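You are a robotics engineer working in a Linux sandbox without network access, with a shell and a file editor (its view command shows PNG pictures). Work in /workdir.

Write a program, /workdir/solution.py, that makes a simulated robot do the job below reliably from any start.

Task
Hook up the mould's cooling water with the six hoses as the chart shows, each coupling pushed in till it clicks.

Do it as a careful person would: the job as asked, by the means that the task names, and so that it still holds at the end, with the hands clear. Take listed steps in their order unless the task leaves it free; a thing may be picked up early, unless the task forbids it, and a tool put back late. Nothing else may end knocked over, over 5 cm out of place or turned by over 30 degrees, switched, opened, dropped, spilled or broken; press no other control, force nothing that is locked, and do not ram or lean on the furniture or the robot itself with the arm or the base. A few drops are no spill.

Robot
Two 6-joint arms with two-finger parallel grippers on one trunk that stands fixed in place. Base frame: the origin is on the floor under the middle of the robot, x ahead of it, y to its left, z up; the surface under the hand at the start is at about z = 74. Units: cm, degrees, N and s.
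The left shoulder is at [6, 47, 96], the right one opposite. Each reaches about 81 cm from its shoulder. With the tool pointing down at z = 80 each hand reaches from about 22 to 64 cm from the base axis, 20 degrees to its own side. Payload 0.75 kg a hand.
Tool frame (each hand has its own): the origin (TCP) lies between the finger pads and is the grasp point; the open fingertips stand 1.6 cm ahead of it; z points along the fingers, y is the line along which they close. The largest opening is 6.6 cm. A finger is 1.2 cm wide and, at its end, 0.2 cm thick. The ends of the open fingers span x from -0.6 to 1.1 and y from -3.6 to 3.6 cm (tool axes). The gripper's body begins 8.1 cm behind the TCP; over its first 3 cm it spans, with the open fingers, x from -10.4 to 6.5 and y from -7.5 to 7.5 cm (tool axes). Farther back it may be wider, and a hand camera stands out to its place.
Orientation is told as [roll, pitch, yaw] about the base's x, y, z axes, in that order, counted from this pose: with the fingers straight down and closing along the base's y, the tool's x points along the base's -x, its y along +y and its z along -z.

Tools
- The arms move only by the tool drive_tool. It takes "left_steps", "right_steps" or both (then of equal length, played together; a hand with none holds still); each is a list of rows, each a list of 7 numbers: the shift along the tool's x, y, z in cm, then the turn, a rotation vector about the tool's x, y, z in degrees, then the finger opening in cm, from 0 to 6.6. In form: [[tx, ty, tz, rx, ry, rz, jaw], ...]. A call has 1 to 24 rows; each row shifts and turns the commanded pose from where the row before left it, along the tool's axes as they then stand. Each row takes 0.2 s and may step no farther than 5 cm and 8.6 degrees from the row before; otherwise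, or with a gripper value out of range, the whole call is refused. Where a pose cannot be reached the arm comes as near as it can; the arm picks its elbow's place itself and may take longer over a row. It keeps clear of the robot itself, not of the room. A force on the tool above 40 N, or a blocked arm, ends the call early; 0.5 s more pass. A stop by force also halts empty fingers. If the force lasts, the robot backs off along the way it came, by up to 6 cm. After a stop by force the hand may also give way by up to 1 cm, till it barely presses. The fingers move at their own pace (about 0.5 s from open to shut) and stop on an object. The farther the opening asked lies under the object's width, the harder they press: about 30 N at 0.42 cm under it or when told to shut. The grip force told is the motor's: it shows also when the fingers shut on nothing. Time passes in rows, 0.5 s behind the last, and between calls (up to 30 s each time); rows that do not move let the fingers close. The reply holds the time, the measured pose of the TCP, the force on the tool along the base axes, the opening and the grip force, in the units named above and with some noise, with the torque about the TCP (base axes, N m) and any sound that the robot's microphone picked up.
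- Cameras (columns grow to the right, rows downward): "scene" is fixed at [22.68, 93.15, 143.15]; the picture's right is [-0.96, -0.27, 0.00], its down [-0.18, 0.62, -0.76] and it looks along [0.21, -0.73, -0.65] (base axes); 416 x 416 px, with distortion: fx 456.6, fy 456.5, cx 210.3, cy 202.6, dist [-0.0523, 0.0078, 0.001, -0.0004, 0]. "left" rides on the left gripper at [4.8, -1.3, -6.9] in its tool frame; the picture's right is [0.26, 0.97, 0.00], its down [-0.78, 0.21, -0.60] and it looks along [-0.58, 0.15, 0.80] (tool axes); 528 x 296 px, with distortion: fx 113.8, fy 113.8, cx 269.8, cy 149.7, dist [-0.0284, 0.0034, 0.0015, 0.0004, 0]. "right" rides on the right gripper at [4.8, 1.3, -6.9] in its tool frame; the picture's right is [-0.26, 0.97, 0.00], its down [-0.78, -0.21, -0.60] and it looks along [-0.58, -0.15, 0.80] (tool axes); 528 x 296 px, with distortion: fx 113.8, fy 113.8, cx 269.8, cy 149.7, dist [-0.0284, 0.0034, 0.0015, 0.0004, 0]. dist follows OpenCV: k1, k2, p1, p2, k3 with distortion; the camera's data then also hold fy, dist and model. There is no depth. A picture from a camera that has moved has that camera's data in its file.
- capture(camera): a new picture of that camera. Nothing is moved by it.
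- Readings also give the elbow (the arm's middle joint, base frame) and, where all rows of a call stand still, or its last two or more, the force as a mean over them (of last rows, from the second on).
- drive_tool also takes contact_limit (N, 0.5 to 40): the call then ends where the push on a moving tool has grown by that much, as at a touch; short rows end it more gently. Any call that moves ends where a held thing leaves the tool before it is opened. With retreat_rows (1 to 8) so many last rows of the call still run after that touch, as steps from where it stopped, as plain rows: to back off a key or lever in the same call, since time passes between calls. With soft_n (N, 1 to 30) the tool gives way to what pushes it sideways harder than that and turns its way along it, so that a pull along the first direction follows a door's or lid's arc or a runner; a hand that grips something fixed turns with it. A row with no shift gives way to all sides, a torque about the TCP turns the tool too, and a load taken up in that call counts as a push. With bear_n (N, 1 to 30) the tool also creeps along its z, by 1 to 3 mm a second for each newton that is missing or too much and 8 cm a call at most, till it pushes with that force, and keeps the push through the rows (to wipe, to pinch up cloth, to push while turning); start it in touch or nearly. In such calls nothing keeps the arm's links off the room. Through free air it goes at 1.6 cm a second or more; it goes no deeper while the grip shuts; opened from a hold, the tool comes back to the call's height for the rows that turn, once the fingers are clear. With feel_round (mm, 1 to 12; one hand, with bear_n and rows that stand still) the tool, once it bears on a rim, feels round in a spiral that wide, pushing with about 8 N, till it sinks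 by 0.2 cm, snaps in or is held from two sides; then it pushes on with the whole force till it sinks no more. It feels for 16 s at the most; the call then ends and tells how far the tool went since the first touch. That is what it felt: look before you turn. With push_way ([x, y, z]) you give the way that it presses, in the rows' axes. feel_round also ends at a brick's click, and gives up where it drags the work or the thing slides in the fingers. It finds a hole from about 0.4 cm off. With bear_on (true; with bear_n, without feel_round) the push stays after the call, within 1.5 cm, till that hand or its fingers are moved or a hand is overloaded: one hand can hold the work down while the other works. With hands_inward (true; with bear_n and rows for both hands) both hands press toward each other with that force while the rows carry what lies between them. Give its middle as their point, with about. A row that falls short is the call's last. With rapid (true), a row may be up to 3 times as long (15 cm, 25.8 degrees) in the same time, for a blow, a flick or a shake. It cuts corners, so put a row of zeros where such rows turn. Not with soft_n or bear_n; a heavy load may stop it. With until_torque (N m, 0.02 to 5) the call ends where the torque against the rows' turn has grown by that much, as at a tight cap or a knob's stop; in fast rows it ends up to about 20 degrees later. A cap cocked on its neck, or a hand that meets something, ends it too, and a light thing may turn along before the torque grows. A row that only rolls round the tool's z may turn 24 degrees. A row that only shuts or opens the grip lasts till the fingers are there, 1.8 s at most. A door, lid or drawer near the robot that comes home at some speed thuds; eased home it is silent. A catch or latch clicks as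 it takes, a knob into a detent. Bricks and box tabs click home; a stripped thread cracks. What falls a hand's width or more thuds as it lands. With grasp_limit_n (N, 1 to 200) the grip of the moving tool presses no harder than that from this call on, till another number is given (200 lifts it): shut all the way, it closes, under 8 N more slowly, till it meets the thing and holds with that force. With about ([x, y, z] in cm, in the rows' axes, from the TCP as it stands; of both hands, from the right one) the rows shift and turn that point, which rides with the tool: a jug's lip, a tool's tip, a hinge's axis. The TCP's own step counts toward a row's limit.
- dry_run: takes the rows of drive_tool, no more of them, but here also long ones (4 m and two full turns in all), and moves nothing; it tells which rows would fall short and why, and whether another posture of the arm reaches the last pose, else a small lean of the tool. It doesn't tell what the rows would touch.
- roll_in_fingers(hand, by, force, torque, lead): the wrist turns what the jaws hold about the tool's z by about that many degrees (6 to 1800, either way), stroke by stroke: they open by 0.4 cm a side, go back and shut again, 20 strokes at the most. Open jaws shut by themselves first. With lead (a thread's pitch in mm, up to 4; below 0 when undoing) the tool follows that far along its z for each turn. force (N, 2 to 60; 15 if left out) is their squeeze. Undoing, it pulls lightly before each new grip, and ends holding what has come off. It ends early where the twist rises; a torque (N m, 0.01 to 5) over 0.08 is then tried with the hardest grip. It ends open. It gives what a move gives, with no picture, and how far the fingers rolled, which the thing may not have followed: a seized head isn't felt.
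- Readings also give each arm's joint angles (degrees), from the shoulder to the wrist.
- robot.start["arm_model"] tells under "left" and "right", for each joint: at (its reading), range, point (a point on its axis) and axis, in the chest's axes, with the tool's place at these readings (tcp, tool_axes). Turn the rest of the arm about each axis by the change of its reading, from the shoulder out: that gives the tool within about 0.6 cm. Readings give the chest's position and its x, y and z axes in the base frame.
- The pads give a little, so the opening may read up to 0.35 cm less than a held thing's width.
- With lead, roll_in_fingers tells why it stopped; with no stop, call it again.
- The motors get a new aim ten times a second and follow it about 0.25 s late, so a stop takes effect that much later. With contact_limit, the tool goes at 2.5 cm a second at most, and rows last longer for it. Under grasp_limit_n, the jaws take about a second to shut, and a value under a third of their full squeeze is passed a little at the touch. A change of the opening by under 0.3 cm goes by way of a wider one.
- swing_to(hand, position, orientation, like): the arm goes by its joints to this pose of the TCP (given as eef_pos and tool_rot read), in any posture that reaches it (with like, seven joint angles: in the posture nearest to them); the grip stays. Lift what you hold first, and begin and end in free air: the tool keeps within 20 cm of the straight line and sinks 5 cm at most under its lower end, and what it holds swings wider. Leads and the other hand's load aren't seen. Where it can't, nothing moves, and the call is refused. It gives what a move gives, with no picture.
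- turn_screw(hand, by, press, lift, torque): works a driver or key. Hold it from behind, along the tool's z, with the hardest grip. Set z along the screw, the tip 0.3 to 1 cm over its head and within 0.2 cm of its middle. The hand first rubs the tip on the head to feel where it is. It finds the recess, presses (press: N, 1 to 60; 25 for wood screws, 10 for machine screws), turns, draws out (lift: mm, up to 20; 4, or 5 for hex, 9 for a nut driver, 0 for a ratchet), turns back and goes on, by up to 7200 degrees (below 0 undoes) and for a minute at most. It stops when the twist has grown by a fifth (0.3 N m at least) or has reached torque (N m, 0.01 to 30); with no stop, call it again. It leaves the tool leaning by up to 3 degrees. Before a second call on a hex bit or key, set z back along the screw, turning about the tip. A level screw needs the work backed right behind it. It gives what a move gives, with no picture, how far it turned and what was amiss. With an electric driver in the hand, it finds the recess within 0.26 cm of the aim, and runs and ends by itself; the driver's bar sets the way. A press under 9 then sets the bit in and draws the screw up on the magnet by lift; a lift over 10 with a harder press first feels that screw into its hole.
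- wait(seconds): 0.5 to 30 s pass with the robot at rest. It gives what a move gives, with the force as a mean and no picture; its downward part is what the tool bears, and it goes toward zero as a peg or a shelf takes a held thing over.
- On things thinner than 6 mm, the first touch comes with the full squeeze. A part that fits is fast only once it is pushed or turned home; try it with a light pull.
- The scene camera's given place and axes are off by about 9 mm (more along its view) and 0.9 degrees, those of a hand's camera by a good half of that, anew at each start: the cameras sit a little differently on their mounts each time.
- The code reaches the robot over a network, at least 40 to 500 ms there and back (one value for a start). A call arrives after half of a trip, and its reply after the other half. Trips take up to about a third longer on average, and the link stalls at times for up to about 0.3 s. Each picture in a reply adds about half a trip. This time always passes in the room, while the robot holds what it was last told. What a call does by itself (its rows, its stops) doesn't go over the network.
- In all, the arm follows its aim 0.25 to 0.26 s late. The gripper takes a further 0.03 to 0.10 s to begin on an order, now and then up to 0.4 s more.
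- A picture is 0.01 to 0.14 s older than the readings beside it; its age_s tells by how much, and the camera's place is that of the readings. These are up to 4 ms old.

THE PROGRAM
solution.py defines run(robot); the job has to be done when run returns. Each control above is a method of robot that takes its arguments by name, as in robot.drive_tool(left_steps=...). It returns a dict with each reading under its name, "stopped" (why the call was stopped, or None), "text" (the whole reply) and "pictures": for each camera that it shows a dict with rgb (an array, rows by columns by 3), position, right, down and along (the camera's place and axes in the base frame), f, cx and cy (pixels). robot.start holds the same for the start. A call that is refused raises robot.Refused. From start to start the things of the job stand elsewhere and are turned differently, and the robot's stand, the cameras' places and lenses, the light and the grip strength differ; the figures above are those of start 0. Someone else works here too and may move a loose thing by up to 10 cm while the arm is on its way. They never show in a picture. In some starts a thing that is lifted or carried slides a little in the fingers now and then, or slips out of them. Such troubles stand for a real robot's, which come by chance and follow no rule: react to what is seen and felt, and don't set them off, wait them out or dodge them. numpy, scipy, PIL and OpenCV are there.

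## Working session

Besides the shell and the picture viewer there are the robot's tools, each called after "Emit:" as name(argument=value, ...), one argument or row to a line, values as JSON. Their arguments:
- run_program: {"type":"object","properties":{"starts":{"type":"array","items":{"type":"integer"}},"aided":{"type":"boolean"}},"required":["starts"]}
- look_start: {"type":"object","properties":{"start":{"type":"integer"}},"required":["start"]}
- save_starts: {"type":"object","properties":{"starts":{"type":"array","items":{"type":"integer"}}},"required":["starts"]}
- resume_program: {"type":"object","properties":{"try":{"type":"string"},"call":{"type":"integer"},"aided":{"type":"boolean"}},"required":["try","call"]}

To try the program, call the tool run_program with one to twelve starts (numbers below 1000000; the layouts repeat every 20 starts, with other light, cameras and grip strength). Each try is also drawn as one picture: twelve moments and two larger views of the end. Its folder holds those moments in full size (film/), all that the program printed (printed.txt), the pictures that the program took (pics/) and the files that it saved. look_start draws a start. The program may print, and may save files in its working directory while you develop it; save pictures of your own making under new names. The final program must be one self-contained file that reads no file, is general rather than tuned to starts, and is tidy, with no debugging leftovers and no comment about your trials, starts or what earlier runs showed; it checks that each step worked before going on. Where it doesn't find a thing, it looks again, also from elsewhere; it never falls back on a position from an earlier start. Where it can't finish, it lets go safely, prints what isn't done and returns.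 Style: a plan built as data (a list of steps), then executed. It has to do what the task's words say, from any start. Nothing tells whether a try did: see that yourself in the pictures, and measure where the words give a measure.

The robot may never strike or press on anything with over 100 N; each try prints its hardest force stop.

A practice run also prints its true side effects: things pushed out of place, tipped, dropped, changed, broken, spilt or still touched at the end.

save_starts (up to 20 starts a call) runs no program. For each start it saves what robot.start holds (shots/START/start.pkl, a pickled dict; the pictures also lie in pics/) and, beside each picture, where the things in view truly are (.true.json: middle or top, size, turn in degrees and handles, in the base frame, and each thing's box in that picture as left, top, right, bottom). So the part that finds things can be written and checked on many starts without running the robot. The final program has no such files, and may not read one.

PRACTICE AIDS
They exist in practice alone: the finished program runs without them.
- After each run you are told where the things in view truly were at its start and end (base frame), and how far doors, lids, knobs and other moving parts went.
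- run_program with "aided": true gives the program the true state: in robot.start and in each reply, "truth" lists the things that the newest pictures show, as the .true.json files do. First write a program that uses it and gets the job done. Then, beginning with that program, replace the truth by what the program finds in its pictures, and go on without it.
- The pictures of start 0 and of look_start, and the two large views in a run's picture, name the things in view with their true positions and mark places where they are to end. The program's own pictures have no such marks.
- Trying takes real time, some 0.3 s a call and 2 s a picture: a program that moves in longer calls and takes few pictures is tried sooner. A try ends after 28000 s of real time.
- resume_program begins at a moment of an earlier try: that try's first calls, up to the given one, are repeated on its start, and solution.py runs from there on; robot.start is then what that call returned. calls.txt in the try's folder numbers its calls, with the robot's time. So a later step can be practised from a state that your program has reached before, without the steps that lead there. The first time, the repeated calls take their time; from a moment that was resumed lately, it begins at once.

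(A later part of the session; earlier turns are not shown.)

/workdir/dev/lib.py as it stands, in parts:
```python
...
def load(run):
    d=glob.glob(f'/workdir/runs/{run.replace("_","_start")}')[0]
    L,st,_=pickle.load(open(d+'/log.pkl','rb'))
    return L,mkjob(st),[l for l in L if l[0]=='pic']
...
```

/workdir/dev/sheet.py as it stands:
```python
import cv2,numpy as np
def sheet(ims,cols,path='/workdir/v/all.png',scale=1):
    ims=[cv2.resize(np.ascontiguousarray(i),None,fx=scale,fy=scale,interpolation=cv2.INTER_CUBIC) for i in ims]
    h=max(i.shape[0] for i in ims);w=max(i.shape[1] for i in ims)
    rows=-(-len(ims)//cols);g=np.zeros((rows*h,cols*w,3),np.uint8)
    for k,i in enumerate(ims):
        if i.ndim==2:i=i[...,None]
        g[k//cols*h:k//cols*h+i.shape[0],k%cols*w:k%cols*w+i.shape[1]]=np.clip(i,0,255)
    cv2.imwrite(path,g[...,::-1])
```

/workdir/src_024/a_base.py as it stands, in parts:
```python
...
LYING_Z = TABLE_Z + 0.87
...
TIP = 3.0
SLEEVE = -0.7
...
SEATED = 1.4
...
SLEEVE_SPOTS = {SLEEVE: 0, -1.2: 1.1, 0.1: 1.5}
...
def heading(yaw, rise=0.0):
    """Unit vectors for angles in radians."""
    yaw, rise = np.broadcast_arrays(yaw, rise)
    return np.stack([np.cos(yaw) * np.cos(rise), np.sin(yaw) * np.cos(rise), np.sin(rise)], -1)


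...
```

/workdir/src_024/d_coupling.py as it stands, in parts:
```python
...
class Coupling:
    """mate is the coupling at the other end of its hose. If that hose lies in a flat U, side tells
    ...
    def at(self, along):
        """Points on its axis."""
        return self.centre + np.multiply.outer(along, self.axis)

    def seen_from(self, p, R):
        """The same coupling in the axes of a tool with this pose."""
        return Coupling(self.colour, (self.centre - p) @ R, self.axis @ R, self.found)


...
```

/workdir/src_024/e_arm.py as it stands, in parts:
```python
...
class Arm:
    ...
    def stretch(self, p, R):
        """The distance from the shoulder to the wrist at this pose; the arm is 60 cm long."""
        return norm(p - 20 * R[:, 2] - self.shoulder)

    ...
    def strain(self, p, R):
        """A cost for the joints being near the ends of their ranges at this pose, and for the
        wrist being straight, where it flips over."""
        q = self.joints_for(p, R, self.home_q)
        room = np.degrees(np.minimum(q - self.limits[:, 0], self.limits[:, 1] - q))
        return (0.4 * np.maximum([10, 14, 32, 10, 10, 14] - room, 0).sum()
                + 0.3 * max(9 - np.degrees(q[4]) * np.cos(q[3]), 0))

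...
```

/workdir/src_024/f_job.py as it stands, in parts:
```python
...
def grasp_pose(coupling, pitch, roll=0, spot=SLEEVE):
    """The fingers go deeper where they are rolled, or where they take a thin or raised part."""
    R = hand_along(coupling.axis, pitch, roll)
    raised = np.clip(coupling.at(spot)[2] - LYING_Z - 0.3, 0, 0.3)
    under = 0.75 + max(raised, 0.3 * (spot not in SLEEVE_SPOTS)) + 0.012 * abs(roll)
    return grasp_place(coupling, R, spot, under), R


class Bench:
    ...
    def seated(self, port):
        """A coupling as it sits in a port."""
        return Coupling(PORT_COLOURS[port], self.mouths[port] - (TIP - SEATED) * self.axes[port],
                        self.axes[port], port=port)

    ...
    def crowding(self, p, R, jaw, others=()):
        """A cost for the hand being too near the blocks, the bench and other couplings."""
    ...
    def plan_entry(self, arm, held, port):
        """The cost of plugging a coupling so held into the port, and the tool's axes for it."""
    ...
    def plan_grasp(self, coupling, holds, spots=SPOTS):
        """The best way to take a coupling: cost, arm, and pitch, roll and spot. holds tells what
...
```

```bash
cd /workdir && grep -n "" runs/024_start102/notes.txt | awk -F' ' '{split($1,a,":"); if (a[2]>=140 && a[2]<=205) print}' | cut -c1-260; cat src/e_arm.py
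```

```text
56:142 c71 p21 released [-6.4 -6.2  0.9] w2.46 TIP [59.4 -8.7 78.2] y0 r0
57:147 c74 p22 doubt [a(45.17 24.55 74.47 y-15 r0 f0.82), a(41.85 16.01 76.63 y-11 r-8 f0.75)] [[82.96 97.5 ] [97.5  82.97]] [[ 0.    1.96] [-2.02 -0.3 ]]
58:147 c74 p22 doubt [u(47.29 22.09 74.64 y-3 r-1 f0.80), u(47.34 18.36 75.33 y12 r-12 f0.69)] [[84.46 68.51] [68.51 84.46]] [[ 0.    2.25] [-2.25  0.  ]]
59:147 c74 p22 doubt [d(54.69 0.49 74.99 y15 r-2 f0.80), d(56.56 -9.09 78.20 y0 r0 f1.00)] [[83.56  2.52] [ 2.52 83.57]] [[-0.2   2.84] [-2.95 -0.2 ]]
60:147 c74 p22 choices [d(54.69 0.49 74.99 y15 r-2 f0.80)]
61:147 c74 p22 === plug 3 d(54.69 0.49 74.99 y15 r-2 f0.80)
62:147 c74 p22 grasp 4.08 right 35 20 -1.20
63:152 c76 p23 hover d(54.96 0.40 74.85 y15 r-3 f0.98) TRUE u(54.90 0.90 74.90 y15 r0 f1.00)
64:152 c76 p23 grasp 4.32 35 20 spot -1.20
65:155 c78 p24 near d(54.93 0.39 74.87 y16 r-2 f0.97) TRUE u(54.90 0.90 74.90 y15 r0 f1.00)
66:159 c80 p24 down [-0.07 -0.09 -0.01] [-5.6 -6.1  3.9]
67:160 c81 p24 width 1.62 [4.4 3.7 0.5] 28.30
68:164 c83 p25 held [-1.01 -0.03  2.17] [-0.36 24.94] 0.64 d(54.50 -2.59 77.79 y19 r9 f1.00) TRUE u(54.20 -2.10 77.90 y12 r10 f1.00)
69:164 c83 p25 port [-0.13  0.   -0.11] 0.90 [62.01 -1.08 78.12]
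70:164 c83 p25 entry 19.64 10.86
71:169 c85 p25 FAILED 3
72:174 c88 p26 doubt [a(42.41 16.61 75.57 y-15 r-4 f0.78), a(45.04 24.36 74.66 y-14 r-0 f0.81)] [[83.   93.04] [93.04 82.95]] [[-0.3  -2.04] [ 2.05  0.9 ]]
73:174 c88 p26 doubt [u(47.18 21.98 74.76 y-4 r-1 f0.80), u(47.48 18.44 75.14 y12 r-12 f0.69)] [[84.46 68.92] [68.92 84.46]] [[ 0.    2.25] [-2.25  0.  ]]
74:174 c88 p26 doubt [d(55.24 0.38 74.91 y13 r-1 f0.84), d(56.56 -9.09 78.20 y0 r0 f1.00)] [[83.56  2.45] [ 2.45 83.56]] [[ 0.04  2.92] [-2.92 -0.2 ]]
75:174 c88 p26 choices [d(55.24 0.38 74.91 y13 r-1 f0.84)]
76:174 c88 p26 === plug 3 d(55.24 0.38 74.91 y13 r-1 f0.84)
77:174 c88 p26 grasp 4.28 right 35 20 -1.20
78:179 c90 p27 hover d(55.45 0.31 74.84 y14 r-3 f0.98) TRUE u(55.40 0.80 74.90 y13 r0 f1.00)
79:179 c90 p27 grasp 4.55 35 20 spot -1.20
80:182 c92 p28 near d(55.31 0.26 74.93 y14 r-2 f0.84) TRUE u(55.40 0.80 74.90 y13 r0 f1.00)
81:187 c95 p28 down [-0.07 -0.02  0.07] [-7.8 -8.3  3.8]
82:188 c96 p28 width 1.65 [ 6.8  7.  -0.3] 28.60
83:192 c98 p29 held [-1.29 -0.01  2.14] [ 0.74 14.2 ] 0.71 d(55.00 -2.34 78.35 y18 r21 f1.00) TRUE u(54.60 -1.90 78.50 y7 r20 f1.00)
84:192 c98 p29 port [-0.15  0.   -0.05] 0.47 [62.2  -1.04 78.13]
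85:192 c98 p29 entry 25.00 10.86
86:197 c100 p29 FAILED 3
87:202 c103 p30 doubt [a(41.48 15.68 77.33 y-10 r-10 f0.77), a(44.12 23.21 76.19 y-7 r-8 f0.77)] [[83.01 93.55] [93.55 82.87]] [[-0.45 -2.11] [ 1.89  0.9 ]]
88:202 c103 p30 doubt [u(47.24 22.08 74.70 y-4 r-1 f0.77), u(47.52 18.54 75.08 y12 r-12 f0.68), u(46.25 21.32 75.43 y63 r-13 f0.34)] [[84.46 68.93 84.52] [68.93 84.46 77.14] [84.52 77.14 84.46]] [[ 0.    2.25  2.25] [-2.25  0.   -0.45] [-2.7   0.56  0.  ]]
89:202 c103 p30 doubt [d(55.03 0.47 74.92 y14 r-2 f0.80), d(56.56 -9.09 78.20 y0 r0 f1.00)] [[83.56  2.64] [ 2.64 83.56]] [[ 0.    2.91] [-2.87 -0.04]]
90:202 c103 p30 choices [d(55.03 0.47 74.92 y14 r-2 f0.80)]
91:202 c103 p30 === plug 3 d(55.03 0.47 74.92 y14 r-2 f0.80)
92:202 c103 p30 grasp 4.33 right 35 20 -1.20
# ---------------------------------------------------------------- arms

JOINTS = [0, 1, 3, 4, 5, 6]
OPEN = 6.6
# How far each joint gives, in radians for a N cm.
GIVE = np.radians(1 / np.array([3.5, 4.0, 6.5, 1.2, 3.0, 0.4])) / 100
LEAST_MOVE = np.radians([0.04, 0.05, 0.06, 0.12, 0.12, 0.4])
USUAL_LAGS = np.radians([(-0.15, 0.2), (-1.4, 0.7), (-0.4, 0.5), (-0.2, 0.2), (-0.3, 0.25),
                         (-0.15, 0.2)])


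class Arm:
    """One arm. Its joints stop short of their aim, by friction and weight; this lag is learnt
    for each joint and direction and added to the aim."""

    def __init__(self, robot, side):
        self.robot, self.side = robot, side
        model = robot.start['arm_model'][side]
        chest = np.array(robot.start['chest position'])
        self.home_q = np.radians(model['at'])[JOINTS]
        self.limits = np.radians(model['range'])[JOINTS]
        self.pivots = np.array(model['point'])[JOINTS] + chest
        self.axes = unit(np.array(model['axis'])[JOINTS])
        self.home_p = np.array(model['tcp']) + chest
        self.home_R = Rotation.from_matrix(np.array(model['tool_axes']).T).as_matrix()
        self.shoulder = self.pivots[1]
        self.sign = np.sign(self.shoulder[1])
        self.lags = USUAL_LAGS.copy()
        self.lag_doubt = np.tile([[0.2, 0.1], [0.1, 0.2]], (6, 1, 1))
        self.offset, self.mount_error = np.zeros(6), np.zeros(3)
        self.jaw, self.clicked, self.popped = OPEN, False, False
        self._read(robot.start)
        self.aim = self.q

    def _read(self, reply):
        self.read_p = np.array(reply[self.side + '_eef_pos'])
        self.read_R = euler('xyz', reply[self.side + '_tool_rot']) @ FINGERS_DOWN
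        self.q = self._solve(self.read_p, self.read_R,
                             np.radians(reply[self.side + '_joint angles'])[JOINTS])
        self.force = np.array(reply[self.side + '_wrist_force'])
        self.width = reply[self.side + '_grip_width']
        self._listen(reply)

    def _listen(self, reply):
        self.clicked |= any(word in str(reply.get('heard')) for word in ('snap', 'click'))
        self.popped |= 'pop' in str(reply.get('heard'))

    def _forward(self, q):
        """The tool's pose at these joint angles, and its Jacobian."""
        R, t, axes, pivots = np.eye(3), np.zeros(3), [], []
        for axis, pivot, angle in zip(self.axes, self.pivots, q - self.home_q):
            axes.append(R @ axis)
            pivots.append(R @ pivot + t)
            R = R @ turn(axis * angle)
            t = pivots[-1] - R @ pivot
        p = R @ self.home_p + t
        return p, R @ self.home_R, np.c_[np.cross(axes, p - np.array(pivots)), axes].T

    def _solve(self, p, R, q):
        weight = np.array([1, 1, 1, 20, 20, 20])
        for _ in range(40):
            now_p, now_R, jacobian = self._forward(q)
            error = np.r_[p - now_p, turn_of(R @ now_R.T)] * weight
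            if norm(error) < 1e-3:
                break
            jacobian = jacobian * weight[:, None]
            step = np.linalg.solve(jacobian.T @ jacobian + 0.05 * np.eye(6), jacobian.T @ error)
            q = q + step * min(1, 0.3 / (abs(step[:5]).max() + 1e-9))
            q = np.r_[np.clip(q[:5], *self.limits[:5].T), (q[5] + np.pi) % (2 * np.pi) - np.pi]
        return q

    def joints_for(self, p, R, near=None):
        """What the joints read when the tool truly has this pose."""
        return self._solve(p, R, (self.q if near is None else near) + self.offset) - self.offset

    def pose(self, q=None):
        """Where the tool truly is, now or at these readings of the joints."""
        return self._forward((self.q if q is None else q) + self.offset)[:2]

    def stretch(self, p, R):
        """The distance from the shoulder to the wrist at this pose; the arm is 60 cm long."""
        return norm(p - 20 * R[:, 2] - self.shoulder)

    def within_reach(self, p, R, most=57):
        """The place, drawn toward the arm's own side as far as its length demands."""
        while self.stretch(p, R) > most:
            p = p + 0.5 * unit((self.shoulder - p) * [0.5, 1, 0])
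        return p

    def strain(self, p, R):
        """A cost for the joints being near the ends of their ranges at this pose, and for the
        wrist being straight, where it flips over."""
        q = self.joints_for(p, R, self.home_q)
        room = np.degrees(np.minimum(q - self.limits[:, 0], self.limits[:, 1] - q))
        return (0.4 * np.maximum([10, 14, 32, 10, 10, 14] - room, 0).sum()
                + 0.3 * max(9 - np.degrees(q[4]) * np.cos(q[3]), 0))

    def peep(self, R):
        """The step aside that lets the camera see between the fingers what was right ahead."""
        return -0.8 * (1.3 * self.sign + self.mount_error[1]) * R[:, 1]

    def drive(self, aims, rest=0):
        """Lead the motors' aim through these joint angles. False if the call was stopped."""
        rows = []
        p, R, _ = self._forward(self.aim)
        for aim in aims:
            next_p, next_R, _ = self._forward(aim)
            shift, spin = next_p - p, turn_of(R.T @ next_R)
            count = int(max(norm(shift) / 4.9, np.degrees(norm(spin)) / 8.5)) + 1
            for _ in range(count):
                rows.append(np.r_[shift @ R / count, np.degrees(spin) / count, self.jaw].tolist())
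                R = R @ turn(spin / count)
            p, self.aim = next_p, aim
        rows += [[0, 0, 0, 0, 0, 0, self.jaw]] * rest
        for first in range(0, len(rows), 24):
            reply = self.robot.drive_tool(**{self.side + '_steps': rows[first:first + 24]})
            before = self.q  #DEV
            self._read(reply)
            log_move(self, before, aims, reply)  #DEV
            if reply['stopped'] or 'commanded pose is now' in reply['text']:
                self.aim = self.q
                return False
        return True

    def _line(self, q, p, R, stride):
        """The joint angles on a straight way to a pose, the hand turning as its wrist allows."""
        start_p, start_R = self.pose(q)
        end = self.joints_for(p, R, q)
        middle_R = self.pose((q + end) / 2)[1] if abs(end - q)[5] > 2 else start_R
        first, second = turn_of(start_R.T @ middle_R), turn_of(middle_R.T @ R)
        angle = norm(first) + norm(second)
        count = int(max(norm(p - start_p) / stride, np.degrees(angle) / 7)) + 1
        for share in np.arange(1, count + 1) / count:
            past = share * angle - norm(first)
            q = self.joints_for(start_p + share * (p - start_p),
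                                middle_R @ turn(past * unit(first if past < 0 else second)), q)
            yield q

    def move(self, *poses, touch=False):
        """Go through these poses in straight lines and ease into the last one; slowly, and without
        learning from it, where the hand may touch something."""
        path = [self.q]
        for p, R in poses:
            path += self._line(path[-1], p, R, 0.6 if touch else 3.6)
        aims, way, lag = [], np.zeros(6), self.aim - self.q
        for before, q in zip(path, path[1:]):
            way = np.where(abs(q - before) > LEAST_MOVE, np.sign(q - before), way)
            lag = np.where(way == 0, lag, np.where(way > 0, self.lags[:, 1], self.lags[:, 0]))
            if not aims and norm(lag - self.aim + self.q) > 0.02:
                aims.append(before + 0.8 * lag + 0.2 * (self.aim - self.q))
            aims.append(q + lag)
        stride = norm(self.pose(path[-1])[0] - self.pose(path[-2])[0])
        to_go = np.array([0.6, 0.3, 0.1, 0]) / max(stride, 1) ** 0.6
        aims[-1:] = aims[-1] - np.outer(to_go, path[-1] - path[-2])
        done = self.drive(aims)
        LOG.append(('way', way, lag, done and not touch))  #DEV
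        if done and not touch:
            self._learn(way, min(norm(path[-1] - path[0]), 0.5))
        return done

    def check_aim(self):
        """In free air the aim lies near the joints; if it does not, the robot has reset it."""
        if abs(self.aim - self.q - USUAL_LAGS.mean(1)).max() > np.radians(2.6):
            note('RESYNC', np.degrees(self.aim - self.q))  #DEV
            self.lags, self.aim = USUAL_LAGS.copy(), self.q + USUAL_LAGS.mean(1)

    def _learn(self, way, travel):
        """Update the lags (a Kalman filter); a joint's two lags drift together with its load."""
        self.lag_doubt += (0.6 * travel) ** 2 * (1 + 0.2 * np.eye(2)) + 0.003
        for joint in np.flatnonzero(way):
            side, doubt = int(way[joint] > 0), self.lag_doubt[joint]
            gain = doubt[side] / (doubt[side, side] + 0.015)
            miss = self.aim[joint] - self.q[joint] - self.lags[joint, side]
            self.lags[joint] += gain * np.clip(miss, -0.015, 0.015)
            doubt -= np.outer(gain, doubt[side])

    def press(self, p, R, force):
        """Aim as far beyond the pose as it takes the soft joints to push there with this force."""
        q = self.joints_for(p, R)
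        way = np.clip((q - self.q) / (3 * LEAST_MOVE), -1, 1)
        lag = self.lags.mean(1) + way * (self.lags[:, 1] - self.lags[:, 0]) / 2
        return self.drive([q + lag + GIVE * (force @ self._forward(q)[2][:3])])

    def grip(self, jaw):
        """Stop pressing on anything, then move the fingers."""
        self.jaw = jaw
        return self.drive([self.q + self.lags.mean(1)], rest=2)

    def look(self):
        reply = self.robot.capture(camera=self.side)
        self._listen(reply)
        picture = reply['pictures'][self.side]
        log_picture(self, picture)  #DEV
        return self.correct(View(picture, self.read_p, self.read_R, self.q, self.width))

    def correct(self, view):
        """Give a view its true place and mark what the fingers hide."""
        p, R = self.pose(view.joints)
        view.place(p - R @ self.mount_error, R)
        view.free[:] = 1
        for sign in (-1, 1):
            view.hide(p + finger_corners(view.width, sign) @ R.T)
        return view
```

```bash
cd /workdir/dev && cat lib.py reach.py | head -70; cat ../src/z_dev.py
```

```text
import glob,pickle,sys,time
sys.path.insert(0,'/workdir/dev')
for f in sorted(glob.glob('/workdir/src/[a-z]_*.py')): exec(compile(open(f).read(),f,'exec'))
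from sheet import sheet
LAST['quiet']=1
np.set_printoptions(precision=2,suppress=True,linewidth=200)
def rawview(pic,r,side):
    v=View(pic,np.array(r[side+'_eef_pos']),euler('xyz',r[side+'_tool_rot'])@FINGERS_DOWN,r[side+'_grip_width'])
    v.tp,v.tR,v.w=v.hand_p,v.hand_R,v.width
    return v
def mask(v):
    for s in(-1,1): v.hide(v.tp+finger_corners(v.w,s)@v.tR.T)
def draw(v,cs=(),k=2,box=None,pts=(),text=''):
    im=np.clip(v.rgb*165,0,255);im[v.free==0,1]+=30
    im=np.clip(cv2.resize(im[::-1,::-1],None,fx=k,fy=k,interpolation=cv2.INTER_CUBIC),0,255).astype(np.uint8)
    px=lambda P:np.round((np.array([527.5,295.5])-v.pixel(P))*k-.5).astype(int)
    for c in cs:
        R=frame_along(c.axis);P=coupling_outline(c.colour,(v.p-c.centre)@R)[0]@R.T+c.centre
        for u in px(P): cv2.circle(im,tuple(map(int,u)),0 if k<3 else 1,(0,255,0),-1)
        cv2.putText(im,f'{c.colour[2]}{c.found:.2f}',tuple(map(int,px(c.centre+4*c.axis))),0,.4,(0,255,255))
    for P in pts:
        for u in px(np.array(P)): cv2.circle(im,tuple(map(int,u)),1,(255,0,255),-1)
    if box: im=im[int(box[0]*k):int(box[1]*k),int(box[2]*k):int(box[3]*k)].copy()
    cv2.putText(im,text,(3,14),0,.5,(0,255,0))
    return im
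def truths(T):
    return [(np.array(t['centre']),heading(np.radians(t['yaw']+90),np.radians(t.get('tilt',90)-90))) for t in T if t['name']=='hose coupling']
class FakeRobot: pass
def load(run):
    d=glob.glob(f'/workdir/runs/{run.replace("_","_start")}')[0]
    L,st,_=pickle.load(open(d+'/log.pkl','rb'))
    return L,mkjob(st),[l for l in L if l[0]=='pic']
def mkjob(st):
    job=Job.__new__(Job);job.bench=_bench(st);job.mouths,job.axes=st['mouths'],st['axes']
    job.arms=[Arm.__new__(Arm) for _ in(0,1)]
    for a,d in zip(job.arms,st['arms']): vars(a).update(d)
    return job
def getview(job,l):
    arm=job.arms[l[1]=='right']
    v=arm.correct(View(l[2],*l[3]));v.tp,v.tR=arm.pose(v.joints);v.truth=truths(l[5] or []);v.tag=l[6];v.arm=arm;return v
from lib import *
RUNS={0:'015',3:'015',18:'015',**{k:'018' for k in(1,2,5,7,11,12,14,16)},**{k:'019' for k in(4,6,8,9,10,13,15,17,19)}}
if __name__=='__main__':
  for k in sorted(RUNS):
    L,job,P=load(f'{RUNS[k]}_{k}');job.plugged=set()
    s=''
    for port in range(12):
        res=[]
        for arm in job.arms:
            for pitch in (5,10,15,20,25,30,35,40):
                c=Coupling('red',np.array([40,0,LYING_Z]),heading(0.))
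                held=c.seen_from(*job.grasp_pose(c,pitch,0,-.7))
                cost,R=job.plan_entry(arm,held,port)
                res.append((cost+((pitch-14)/20)**2,arm.side[0],pitch,arm.stretch(job.seated(port).centre-R@held.centre,R)))
        b=min(res)
        if b[0]>.6: s+=f' [{port}: {job.mouths[port][:2].round(0)} {b[0]:.1f} {b[1]} p{b[2]} s{b[3]:.1f}]'
    print(k,job.mouths[[0,4,8],:2].round(0).tolist(),np.degrees(np.arctan2(job.axes[::4,1],job.axes[::4,0])).round(0),s)


import os, pickle, sys, time
np.set_printoptions(precision=2, suppress=True, linewidth=250)
LOG, LAST, STEPS = [], {'t': 0, 'calls': 0, 'T0': time.time()}, 99
Coupling.__repr__ = lambda c: '%s(%.2f %.2f %.2f y%.0f r%.0f f%.2f)' % (c.colour[2], *c.centre, np.degrees(np.arctan2(c.axis[1], c.axis[0])), np.degrees(np.arcsin(c.axis[2])), c.found)
def _near(p):
    T = [t for t in LAST.get('truth') or [] if t['name'] == 'hose coupling']
    if not T: return None
    t = min(T, key=lambda t: norm(np.array(t['centre']) - p))
    return Coupling('true', np.array(t['centre']), heading(np.radians(t['yaw'] + 90), np.radians(t.get('tilt', 90) - 90)))
def note(*a, true=None, tip=None, job=None):
    s = ' '.join(f'{x:.2f}' if isinstance(x, float) else str(x).replace('\n', '') for x in a).replace('np.float64', '')
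    if true is not None and _near(true.centre): s += f' TRUE {_near(true.centre)}'
    if tip is not None and _near(tip.pose()[0]):
        c = _near(tip.pose()[0]); s += f' w{tip.width} TIP {c.centre + 3 * c.axis} ' + ' '.join(str(c).split()[3:5])
    LOG.append(('note', s))
    if job: LOG.append(('state', LAST['t'], _state(job))); save_log(job)
    if 'quiet' in LAST: print(s)
    else:
        with open('notes.txt', 'a') as f: print(f"{LAST['t']:.0f} c{LAST['calls']} p{sum(l[0] == 'pic' for l in LOG) - 1} {s}", file=f)
def _state(job):
    b = job.bench
    return dict(mouths=b.mouths, axes=b.axes, plugged=set(b.plugged), loose=[(c.colour, c.centre, c.axis, c.found) for c in b.loose],
                arms=[{k: copy.deepcopy(v) for k, v in vars(a).items() if k != 'robot'} for a in job.arms], calls=LAST['calls']) if b else None
def _bench(st):
    b = Bench(np.c_[st['mouths'][::4, :2], np.arctan2(st['axes'][::4, 1], st['axes'][::4, 0])])
    b.plugged, b.begun, b.loose = set(st['plugged']), set(st['plugged']), [Coupling(*c) for c in st['loose']]
    return b
def log_move(arm, before, aims, reply):
    LAST.update(t=reply['t'], truth=reply.get('truth'), calls=LAST['calls'] + 1)
    LOG.append(('move', arm.side, np.array(aims), before, arm.q, reply, sys._getframe(2).f_code.co_name))
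    ex = [l for l in reply['text'].split('\n') if l and not l.startswith(('t:', 'left', 'right', 'chest', 'stops so', 'heard: snap'))]
    if ex or reply['stopped']: note('EXTRA', reply['stopped'], ex)
def log_picture(arm, picture):
    LAST['calls'] += 1
    LOG.append(('pic', arm.side, picture, (arm.read_p, arm.read_R, arm.q, arm.width), (arm.offset, arm.mount_error), LAST.get('truth'), sys._getframe(2).f_code.co_name))
def save_log(job):
    with open('log.pkl', 'wb') as f: pickle.dump((LOG, _state(job), time.time() - LAST['T0']), f)
def resumed(job):
    t = job.arms[0].robot.start['t']
    if t < 1: return False
    L = pickle.load(open('/workdir/runs/' + open('/workdir/resume.txt').read().strip() + '/log.pkl', 'rb'))[0]
    st = min((l for l in L if l[0] == 'state'), key=lambda l: abs(l[1] - t))[2]
    job.bench = _bench(st)
    for a, d in zip(job.arms, st['arms']): vars(a).update(d)
    LAST['calls'] = st['calls']
    return True
```

```bash
cd /workdir/dev && cat > p23.py <<'E'
from lib import *
L,job,P=load('024_102');b=job.bench;b.plugged={4};b.loose=[]
port=3;print(b.mouths[3],np.degrees(np.arctan2(b.axes[3,1],b.axes[3,0])),b.slants)
c=b.seated(port)
for arm in job.arms:
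  for spot in SLEEVE_SPOTS:
    s=f'{arm.side} {spot}'
    for pitch in (15,20,25,30,35,40,45,50):
        held=c.seen_from(*grasp_pose(c,pitch,0,spot))
        cost,R=b.plan_entry(arm,held,port)
        roll=np.degrees(np.arcsin(R[2,1]))
        home=b.mouths[port]+SEATED*b.axes[port]-R@held.at(TIP)
        s+=f' | p{pitch} {cost:.1f} r{roll:.0f} st{arm.stretch(home,R):.1f} cr{b.crowding(home,R,2.1):.1f} j{arm.strain(home,R):.1f}'
    print(s)
for place in ([55,.5],[53,.5],[51,.5],[53,3]):
  lying=Coupling('red',np.r_[place,LYING_Z],heading(np.radians(14)))
  for arm in job.arms:
    print(place,arm.side,[(p,)+(lambda r:(round(r[0],1),r[2][1]))(b.plan_grasp(lying,{(arm,p,SLEEVE):0})) for p in (15,20,25,30,35,40,45)])
E
python3 p23.py | sed 's/np.float64//g'
```

```text
[62.09 -0.92 78.2 ] 18.908183608809452 [0, 0, 0, 0, 0, 0, 0, 0, 0, 0, 0, 0]
left -0.7 | p15 8.3 r-40 st59.0 cr0.0 j4.9 | p20 7.3 r-40 st58.4 cr0.0 j4.2 | p25 6.9 r-40 st58.0 cr0.0 j3.8 | p30 6.8 r-40 st57.8 cr0.0 j3.8 | p35 7.0 r-40 st57.8 cr0.0 j4.0 | p40 7.5 r-40 st57.9 cr0.0 j4.6 | p45 8.4 r-36 st58.9 cr0.0 j5.6 | p50 8.8 r-40 st58.8 cr0.0 j5.6
left -1.2 | p15 7.8 r-40 st58.7 cr0.0 j4.5 | p20 6.9 r-40 st58.2 cr0.0 j3.8 | p25 6.5 r-40 st57.8 cr0.0 j3.5 | p30 6.4 r-40 st57.6 cr0.0 j3.5 | p35 6.7 r-40 st57.6 cr0.0 j3.8 | p40 7.3 r-40 st57.7 cr0.0 j4.3 | p45 8.2 r-40 st58.1 cr0.0 j5.1 | p50 8.8 r-40 st58.6 cr0.0 j5.6
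left 0.1 | p15 13.4 r-40 st59.4 cr0.0 j5.7 | p20 8.1 r-40 st58.8 cr0.0 j4.8 | p25 7.5 r-40 st58.4 cr0.0 j4.3 | p30 7.3 r-40 st58.2 cr0.0 j4.3 | p35 7.5 r-40 st58.1 cr0.0 j4.5 | p40 8.0 r-40 st58.2 cr0.0 j5.0 | p45 8.8 r-40 st58.5 cr0.0 j5.6 | p50 9.3 r-40 st59.0 cr0.0 j5.6
right -0.7 | p15 25.0 r0 st65.8 cr7.3 j18.5 | p20 25.0 r0 st64.2 cr7.8 j18.5 | p25 25.0 r0 st62.6 cr4.5 j17.5 | p30 20.0 r16 st59.3 cr9.9 j4.5 | p35 10.3 r8 st58.8 cr5.2 j3.9 | p40 6.3 r0 st58.5 cr2.7 j3.9 | p45 4.2 r0 st57.4 cr1.5 j2.9 | p50 3.1 r-0 st56.4 cr0.8 j2.4
right -1.2 | p15 25.0 r0 st65.3 cr5.6 j18.5 | p20 25.0 r0 st63.7 cr4.1 j18.5 | p25 25.0 r0 st62.2 cr2.9 j17.1 | p30 15.7 r12 st59.2 cr5.8 j4.4 | p35 6.4 r4 st58.8 cr0.0 j3.9 | p40 3.7 r0 st58.0 cr0.0 j3.2 | p45 2.7 r0 st56.9 cr0.0 j2.4 | p50 2.5 r-4 st56.4 cr0.0 j2.4
right 0.1 | p15 25.0 r0 st66.5 cr5.0 j18.5 | p20 25.0 r0 st64.9 cr6.2 j18.5 | p25 25.0 r0 st63.4 cr7.3 j18.1 | p30 25.0 r0 st61.9 cr8.3 j15.4 | p35 15.1 r12 st59.1 cr9.7 j4.5 | p40 8.2 r4 st58.7 cr6.4 j4.2 | p45 5.9 r0 st58.1 cr4.2 j3.8 | p50 5.0 r-4 st57.5 cr2.7 j3.6
[55, 0.5] left [(15, (4.6), -28), (20, (4.1), -28), (25, (4.0), -28), (30, (4.3), -28), (35, (5.0), -28), (40, (5.9), -28), (45, (7.2), -20)]
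[55, 0.5] right [(15, (8.1), 28), (20, (5.9), 28), (25, (4.4), 20), (30, (3.7), 20), (35, (3.5), 20), (40, (3.7), 12), (45, (4.2), 12)]
[53, 0.5] left [(15, (3.2), -28), (20, (2.9), -28), (25, (3.1), -28), (30, (3.5), -20), (35, (4.0), -28), (40, (4.9), -20), (45, (6.1), -20)]
[53, 0.5] right [(15, (5.5), 28), (20, (3.9), 20), (25, (2.8), 20), (30, (2.4), 20), (35, (2.4), 12), (40, (2.6), 12), (45, (3.3), 12)]
[51, 0.5] left [(15, (2.4), -20), (20, (2.1), -20), (25, (2.1), -20), (30, (2.4), -20), (35, (3.1), -20), (40, (4.0), -20), (45, (5.3), -20)]
[51, 0.5] right [(15, (3.6), 20), (20, (2.3), 20), (25, (1.8), 12), (30, (1.5), 12), (35, (1.7), 6), (40, (2.1), 6), (45, (2.8), 6)]
[53, 3] left [(15, (2.0), -20), (20, (1.8), -20), (25, (2.0), -20), (30, (2.3), -20), (35, (2.8), -20), (40, (3.4), -20), (45, (4.6), -20)]
[53, 3] right [(15, (8.1), 28), (20, (6.1), 28), (25, (4.9), 20), (30, (4.1), 20), (35, (3.9), 20), (40, (4.2), 20), (45, (4.7), 12)]
```

```bash
cd /workdir/dev && ls ../runs | grep -E "start(2|22|42|62|102)$"; for r in $(ls ../runs | grep -E "start(2|22|42|62)$" | sed 's/start//'); do python3 sum.py $r 2>/dev/null | grep -E "##|>3 |>2 "; done; echo; for r in $(ls ../runs | grep -E "^02[1-4]" | sed 's/start//'); do python3 sum.py $r | grep -E ">[0-9]+ .*(p3[05]|r-?(20|28|36))" | sed "s/^/$r /" | cut -c1-130; done
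```

```text
018_start2
020_start22
022_start42
023_start62
024_start102
## 018_2
161 c106 p25 L1 >2 l k3.6 p20 r-30 h20 h19 P23@1.5!
250 c163 p35 L1 >3 r k6.4 p30 r20 s-2.65 w0.00 FAIL
267 c174 p38 L1 >3 r k8.6 p25 r20 s-4.00 down[0.11, 0.02, 0.37] w0.00 FAIL
285 c186 p41 L1 >3 r k6.4 p30 r20 s-2.65 w0.00 FAIL
302 c197 p44 L1 >3 l k9.1 p20 r-30 s-2.65 NO-near(p46) FAIL
## 020_22
164 c88 p24 L1 >3 l k4.4 p25 r-28 h26 E2.59 h26 P23@1.4!
261 c152 p37 L1 >2 r k2.8 p35 h34 h34 P19@1.1 RG1.1 P25@1.4 PULL -1.79 [ 9.8  6.6 -4. ] w1.1 TIP [60.08  3.23 77.14] y16 FAIL
320 c198 p46 L1 >2 r k5.2 p35 h34 E3.77 h33 P7@0.6 Xc216<stopped in row 1 (right hand): for> P14@0.8 RG1.1 P26@1.3 Xc232<stopped in row 1 (right hand): for> P26@1.3 PULL -1.80 [11.5  7.8 -5.4] w1.09 TIP [59.55  3.42 77.23] y1 FAIL
382 c241 p53 L1 >2 r k5.5 p35 h34?0.60 E3.68 h34?0.63 P23@1.2! RESYNC [ 2.14  1.01 -2.67 -1.93  1.65  1.99] L 0
## 022_42
156 c72 p21 L1 >3 l k3.7 p25 r-28 h25 E2.53 h25 P23@1.5!
298 c148 p35 L1 >2 l k9.7 p25 r-36 down[-0.24, -0.39, 0.72] w0.00 FAIL
329 c163 p39 L2 >2 l k10.1 p25 r-28 down[-0.21, -0.29, 0.69] w0.85 FAIL
358 c179 p44 L2 >2 r k9.4 p25 s-7.00 down[0.32, 0.19, 1.13] w0.00 FAIL
383 c191 p47 L1 >2 r k10.1 p15 s-7.00 down[0.2, 0.04, 0.55] w0.77 FAIL
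885 c493 p126 L1 >2 r k3.9 p35 s-1.20 down[0.27, 0.21, 0.85] w0.00 FAIL
904 c504 p129 L1 >2 r k4.5 p35 s-1.20 down[0.23, 0.16, 0.69] h23 E21.27 FAIL
930 c518 p133 L1 >2 r k3.0 p35 r6 s-1.20 down[0.16, 0.16, 0.73] w0.00 FAIL
949 c529 p136 L1 >2 r k3.7 p35 r6 s-1.20 down[0.12, 0.16, 0.37] h26?0.60 E7.56 FAIL
## 023_62
137 c77 p25 L1 >2 l k5.9 p20 r-28 h17 E2.08 h18 P25@1.5!
232 c135 p35 L1 >3 r k9.4 p25 r6 s-7.00 w0.80 FAIL Xc147<['heard: thud']>
257 c149 p39 L1 >3 r k11.1 p30 r6 s-7.00 w0.78 FAIL
282 c163 p43 L1 >3 r k9.5 p30 r6 s-7.00 w0.80 FAIL
307 c177 p47 L1 >3 r k10.1 p30 r6 s-7.00 w0.82 FAIL Xc189<['heard: thud']>
819 c501 p121 L1 >3 r k9.5 p30 r6 s-7.00 w0.80 FAIL Xc514<['heard: thud']>
846 c516 p125 L1 >3 r k10.2 p30 r6 s-7.00 down[-0.14, 0.49, 0.19] w0.80 FAIL
870 c530 p129 L1 >3 r k10.9 p25 r6 s-7.00 down[0.06, 0.33, 0.29] w0.79 FAIL
895 c544 p133 L1 >3 r k11.0 p30 r6 s-7.00 w0.80 FAIL EMPTY 3 EMPTY 3 L 0

021_20 349 c214 p48 L1 >6 r k0.8 p30 h28,?0.61 h29 P26@1.5!
021_24 259 c129 p31 L1 >3 l k1.0 p30 r-6 h28 h28 P25@1.3!
021_24 489 c258 p57 L1 >6 r k5.8 p35 s-1.20 down[0.08, 0.63, 0.4] h31?0.55 h31?0.57 P23@1.5!
021_25 444 c237 p59 L8 >9 r k7.9 p10 r20 Xc241<stopped in row 4 (right hand): for> NO-near(p61) FAIL
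021_28 273 c167 p41 L1 >9 r k5.1 p20 r20 down[0.2, -0.03, 1.2] w0.00 FAIL
021_28 502 c304 p71 L1 >3 l k1.9 p30 r-6 h30 h30 P23@1.1!
021_28 819 c511 p115 L1 >9 r k3.7 p30 down[-0.03, 0.55, 1.29] w0.02 FAIL
021_28 836 c522 p118 L1 >9 r k4.6 p30 r6 down[0.1, 0.11, 0.48] h29 h29 P23@1.2! EMPTY 8 EMPTY 8 EMPTY 1 EMPTY 8 L 0
021_29 140 c66 p20 L1 >6 r k1.0 p30 h32 h31 P25@1.3!
021_29 250 c128 p31 L1 >7 r k1.2 p30 r6 h29 h29 P19@0.5 h27 h27 P26@1.6!
021_29 522 c277 p59 L1 >2 l k1.7 p30 r6 Xc284<stopped in row 6 (left hand): forc> down[-0.68, -0.78, 2.19] w0.00 FAIL
021_29 546 c289 p62 L1 >2 l k4.3 p35 Xc296<stopped in row 3 (left hand): forc> down[-0.92, -0.49, 2.52] w0.02 FAIL
021_29 585 c310 p69 L2 >2 l k8.0 p30 NO-near(p71) FAIL
021_29 813 c437 p98 L2 >2 l k8.5 p30 NO-near(p100) FAIL
021_31 316 c198 p45 L1 >5 l k1.0 p30 h30 h30 P23@1.3!
021_31 413 c266 p57 L1 >4 l k0.8 p30 h28 h28 P26@1.6 Xc292<stopped in row 1 (left hand): forc> P26@1.7 Xc293<stopped in row 2 (lef
021_59 616 c309 p84 L1 >3 r k1.3 p30 r12 h31 h31?0.62 P23@1.3!
021_59 741 c389 p99 L4 >5 l k6.2 p35 r-20 s-1.20 h33?0.48 E6.53 FAIL
022_32 194 c87 p24 L1 >2 l k1.9 p15 r-20 h17 h17 P25@1.5!
022_32 294 c147 p35 L1 >4 r k3.5 p35 h32?0.56 h32?0.62 P23@1.4!
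022_36 171 c91 p23 L1 >2 r k2.0 p35 h27,?0.67 h27 P25@2.5 RG1.11 P25@1.7!
022_36 256 c149 p33 L1 >4 r k3.3 p25 r28 t2 h24 h24 P23@2.3 Xc172<stopped in row 1 (right hand): hel> RG1.64 P23@2.3 RG1.67 P25@2.
022_36 397 c244 p48 L1 >3 r k3.8 p35 r12 s-1.20 h20?0.53,?0.49 h22 P23@2.3 Xc267<stopped in row 1 (right hand): hel> RG1.09 P23@1.
022_42 112 c45 p16 L2 >4 r k0.9 p30 r6 t8 h29 h30?0.60 P25@1.6!
022_42 156 c72 p21 L1 >3 l k3.7 p25 r-28 h25 E2.53 h25 P23@1.5!
022_42 246 c118 p30 L1 >5 r k2.7 p25 r20 t9 h18 h17 P25@1.4!
022_42 298 c148 p35 L1 >2 l k9.7 p25 r-36 down[-0.24, -0.39, 0.72] w0.00 FAIL
022_42 329 c163 p39 L2 >2 l k10.1 p25 r-28 down[-0.21, -0.29, 0.69] w0.85 FAIL
022_42 885 c493 p126 L1 >2 r k3.9 p35 s-1.20 down[0.27, 0.21, 0.85] w0.00 FAIL
022_42 904 c504 p129 L1 >2 r k4.5 p35 s-1.20 down[0.23, 0.16, 0.69] h23 E21.27 FAIL
022_42 930 c518 p133 L1 >2 r k3.0 p35 r6 s-1.20 down[0.16, 0.16, 0.73] w0.00 FAIL
022_42 949 c529 p136 L1 >2 r k3.7 p35 r6 s-1.20 down[0.12, 0.16, 0.37] h26?0.60 E7.56 FAIL
022_48 241 c126 p31 L2 >6 r k3.6 p25 r-28 h22 h22 P23@2.3 Xc149<stopped in row 1 (right hand): hel> RG1.11 P19@1.3!
022_48 678 c362 p80 L1 >3 l k2.2 p30 r-6 h30 h30 P23@1.6 Xc385<stopped in row 1 (left hand): held> P25@2.8 RG1.1 P19@1.2!
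022_49 219 c129 p31 L2 >2 l k21.6 p20 r-36 s0.10 FAIL
022_49 232 c136 p34 L2 >2 l k23.6 p35 r-6 s-7.00 NO-near(p36) FAIL
022_49 248 c145 p38 L2 >2 l k26.1 p35 s-7.00 NO-near(p40) FAIL
022_49 264 c154 p42 L2 >2 l k23.8 p35 r-6 s-7.00 NO-near(p44) FAIL
022_49 351 c205 p54 L1 >6 r k1.0 p30 h30 h30 P14@-0.1 h30 h30 P23@1.4!
022_49 445 c271 p66 L1 >7 r k0.9 p30 h33 h33 P26@1.1!
022_54 563 c314 p71 L1 >4 l k3.1 p35 r-20 h32?0.55 h32?0.60 P26@1.2!
022_79 191 c97 p31 L1 >8 r k2.2 p30 s0.10 h32 E4.58 h33 P19@0.4 h32 E4.34 h32 P27@0.8 RG0.8 P27@1.4 RG0.97 P27@1.1 PULL -1.51 [ 6.
022_79 313 c179 p40 L1 >8 r k2.2 p30 s0.10 h29,?0.06 E3.02 h26,?0.00 Xc194<stopped in row 6 (right hand): for> FAIL
022_79 381 c212 p49 L1 >8 r k2.8 p30 r12 s0.10 h31 E3.93 h31 P23@1.2! RESYNC [  30.05  -22.34   -6.02 -154.66   59.5   140.78]
022_79 696 c391 p92 L1 >3 r k1.3 p30 r12 h28 h27 P23@1.4!
023_40 440 c285 p62 L1 >8 r k12.5 p30 s-7.00 down[0.11, 0.27, 1.06] w0.00 FAIL
023_40 457 c296 p65 L1 >8 r k9.5 p30 r-6 h30 h30 P23@1.3!
023_44 229 c139 p33 L1 >3 l k1.1 p30 r-6 h29 h27 P19@0.3 h28 h28 P23@1.4!
023_44 435 c278 p60 L1 >8 r k6.0 p25 r-28 s-1.20 h25 h24 P23@1.4!
023_47 280 c129 p30 L1 >4 r k1.8 p35 h32?0.57 h31?0.61 P23@1.6!
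023_47 531 c257 p55 L1 >7 r k1.6 p15 r20 h19 h19 P19@1.3!
023_51 129 c74 p20 L1 >5 r k3.6 p20 r28 h18 h18 P25@1.5!
023_51 215 c130 p30 L1 >4 l k1.6 p35 h33 E2.32 h33 P14@-0.3 h33 E2.25 h33 P25@1.4!
023_56 385 c200 p50 L1 >3 r k3.2 p35 r12 h35?0.60 h34?0.62 P23@1.5!
023_56 582 c328 p75 L1 >8 r k4.7 p20 r-20 s0.10 h21 h21 P23@1.2!
023_62 137 c77 p25 L1 >2 l k5.9 p20 r-28 h17 E2.08 h18 P25@1.5!
023_62 189 c107 p30 L2 >4 r k0.9 p30 r6 t4 h30 h30 P23@1.1!
023_62 257 c149 p39 L1 >3 r k11.1 p30 r6 s-7.00 w0.78 FAIL
023_62 282 c163 p43 L1 >3 r k9.5 p30 r6 s-7.00 w0.80 FAIL
023_62 307 c177 p47 L1 >3 r k10.1 p30 r6 s-7.00 w0.82 FAIL Xc189<['heard: thud']>
023_62 819 c501 p121 L1 >3 r k9.5 p30 r6 s-7.00 w0.80 FAIL Xc514<['heard: thud']>
023_62 846 c516 p125 L1 >3 r k10.2 p30 r6 s-7.00 down[-0.14, 0.49, 0.19] w0.80 FAIL
023_62 895 c544 p133 L1 >3 r k11.0 p30 r6 s-7.00 w0.80 FAIL EMPTY 3 EMPTY 3 L 0
023_69 115 c65 p19 L1 >6 l k3.5 p25 r-28 h26 h26 P25@1.3!
023_69 209 c121 p29 L1 >7 r k1.5 p35 h37?0.62 h36?0.60 P23@1.3!
023_69 508 c298 p66 L1 >4 l k11.2 p30 r-28 h32 h32 P19@0.4 h29 h29 P23@1.3!
023_73 422 c245 p55 L3 >8 r k15.5 p30 r-6 s-7.00 NO-near(p57) FAIL
023_73 441 c256 p60 L3 >8 r k15.2 p35 s-7.00 NO-near(p62) FAIL
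023_73 461 c267 p65 L3 >8 r k15.6 p35 s-7.00 NO-near(p67) FAIL
023_73 692 c401 p94 L3 >8 r k15.1 p30 r-6 s-7.00 NO-near(p96) FAIL
023_73 711 c412 p99 L3 >8 r k14.8 p30 r-6 s-7.00 NO-near(p101) FAIL
023_73 730 c423 p104 L3 >8 r k15.3 p30 r-12 s-7.00 NO-near(p106) FAIL
023_73 749 c434 p109 L3 >8 r k15.1 p30 r-6 s-7.00 NO-near(p111) FAIL EMPTY 8 EMPTY 8 L 0
023_99 380 c206 p58 L2 >5 r k1.5 p15 r-20 t12 h17 h16 P23@1.4!
023_99 648 c353 p89 L1 >3 r k7.0 p15 r20 s-1.20 h18 h17 P25@1.5!
024_102 104 c47 p17 L2 >4 r k0.9 p30 r6 t9 h30 h30 P23@1.3!
024_102 147 c74 p22 L1 >3 r k4.3 p35 r20 s-1.20 h25?0.64 E19.64 FAIL
024_102 174 c88 p26 L1 >3 r k4.5 p35 r20 s-1.20 h14,?0.47 E25.00 FAIL
024_102 202 c103 p30 L1 >3 r k4.4 p35 r20 s-1.20 w1.11 FAIL
024_102 229 c117 p34 L1 >3 r k4.4 p35 r20 s-1.20 h23,?0.68 E24.43 FAIL
024_102 434 c220 p59 L1 >2 l k2.5 p20 r-20 h21 E2.06 h21 P23@1.4!
024_102 998 c556 p130 L1 >3 r k13.6 p30 r6 s-7.00 down[0.21, 0.42, 0.77] w0.00 FAIL
024_102 1018 c567 p133 L1 >3 r k5.5 p35 r20 s-1.20 k8.6 p35 r20 s-1.20 w1.09 FAIL EMPTY 3 EMPTY 3 L 0
024_104 207 c123 p30 L1 >9 r k12.6 p10 r28 s-1.20 h-7 h-8 P23@1.6!
024_109 215 c128 p30 L1 >2 l k4.0 p10 r-28 down[0.2, -0.17, 0.94] h12 h11 P23@1.6!
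024_109 449 c273 p57 L1 >7 r k1.6 p35 h38 h38?0.59,?0.51 P26@1.2!
024_116 198 c97 p27 L1 >2 l k3.5 p15 r-28 h16 h15 P25@1.5!
024_116 336 c171 p41 L1 >3 r k3.1 p35 r20 h29?0.51 h31 P26@1.5!
024_116 531 c293 p67 L4 >9 r k4.8 p20 r20 down[0.24, 0.3, 0.78] w0.00 FAIL
024_119 398 c244 p62 L1 >3 r k1.3 p30 r12 h33 h34 P14@0.2 h32 h32 P23@1.3!
```

```bash
cd /workdir/dev && cat show.py; python3 show.py 024_102:24,25 024_119:65,66
```

```text
from lib import *
# show.py run:pic[:k] ... draws found couplings
ims=[];cache={}
for a in sys.argv[1:]:
    w=a.split(':');run=w[0]
    if run not in cache: cache[run]=load(run)
    L,job,P=cache[run]
    for n in w[1].split(','):
        v=getview(job,P[int(n)])
        cs=find_couplings(v,w[2].split(',') if len(w)>2 else HOSE_LENGTH,v.tp+[6,0,0],24) if len(w)<3 or w[2] else []
        ims.append(draw(v,cs,k=2,box=(20,270,110,420),text=f'{run} p{n} {v.tag}'))
sheet(ims,2 if len(ims)<5 else 3,scale=.75)
```

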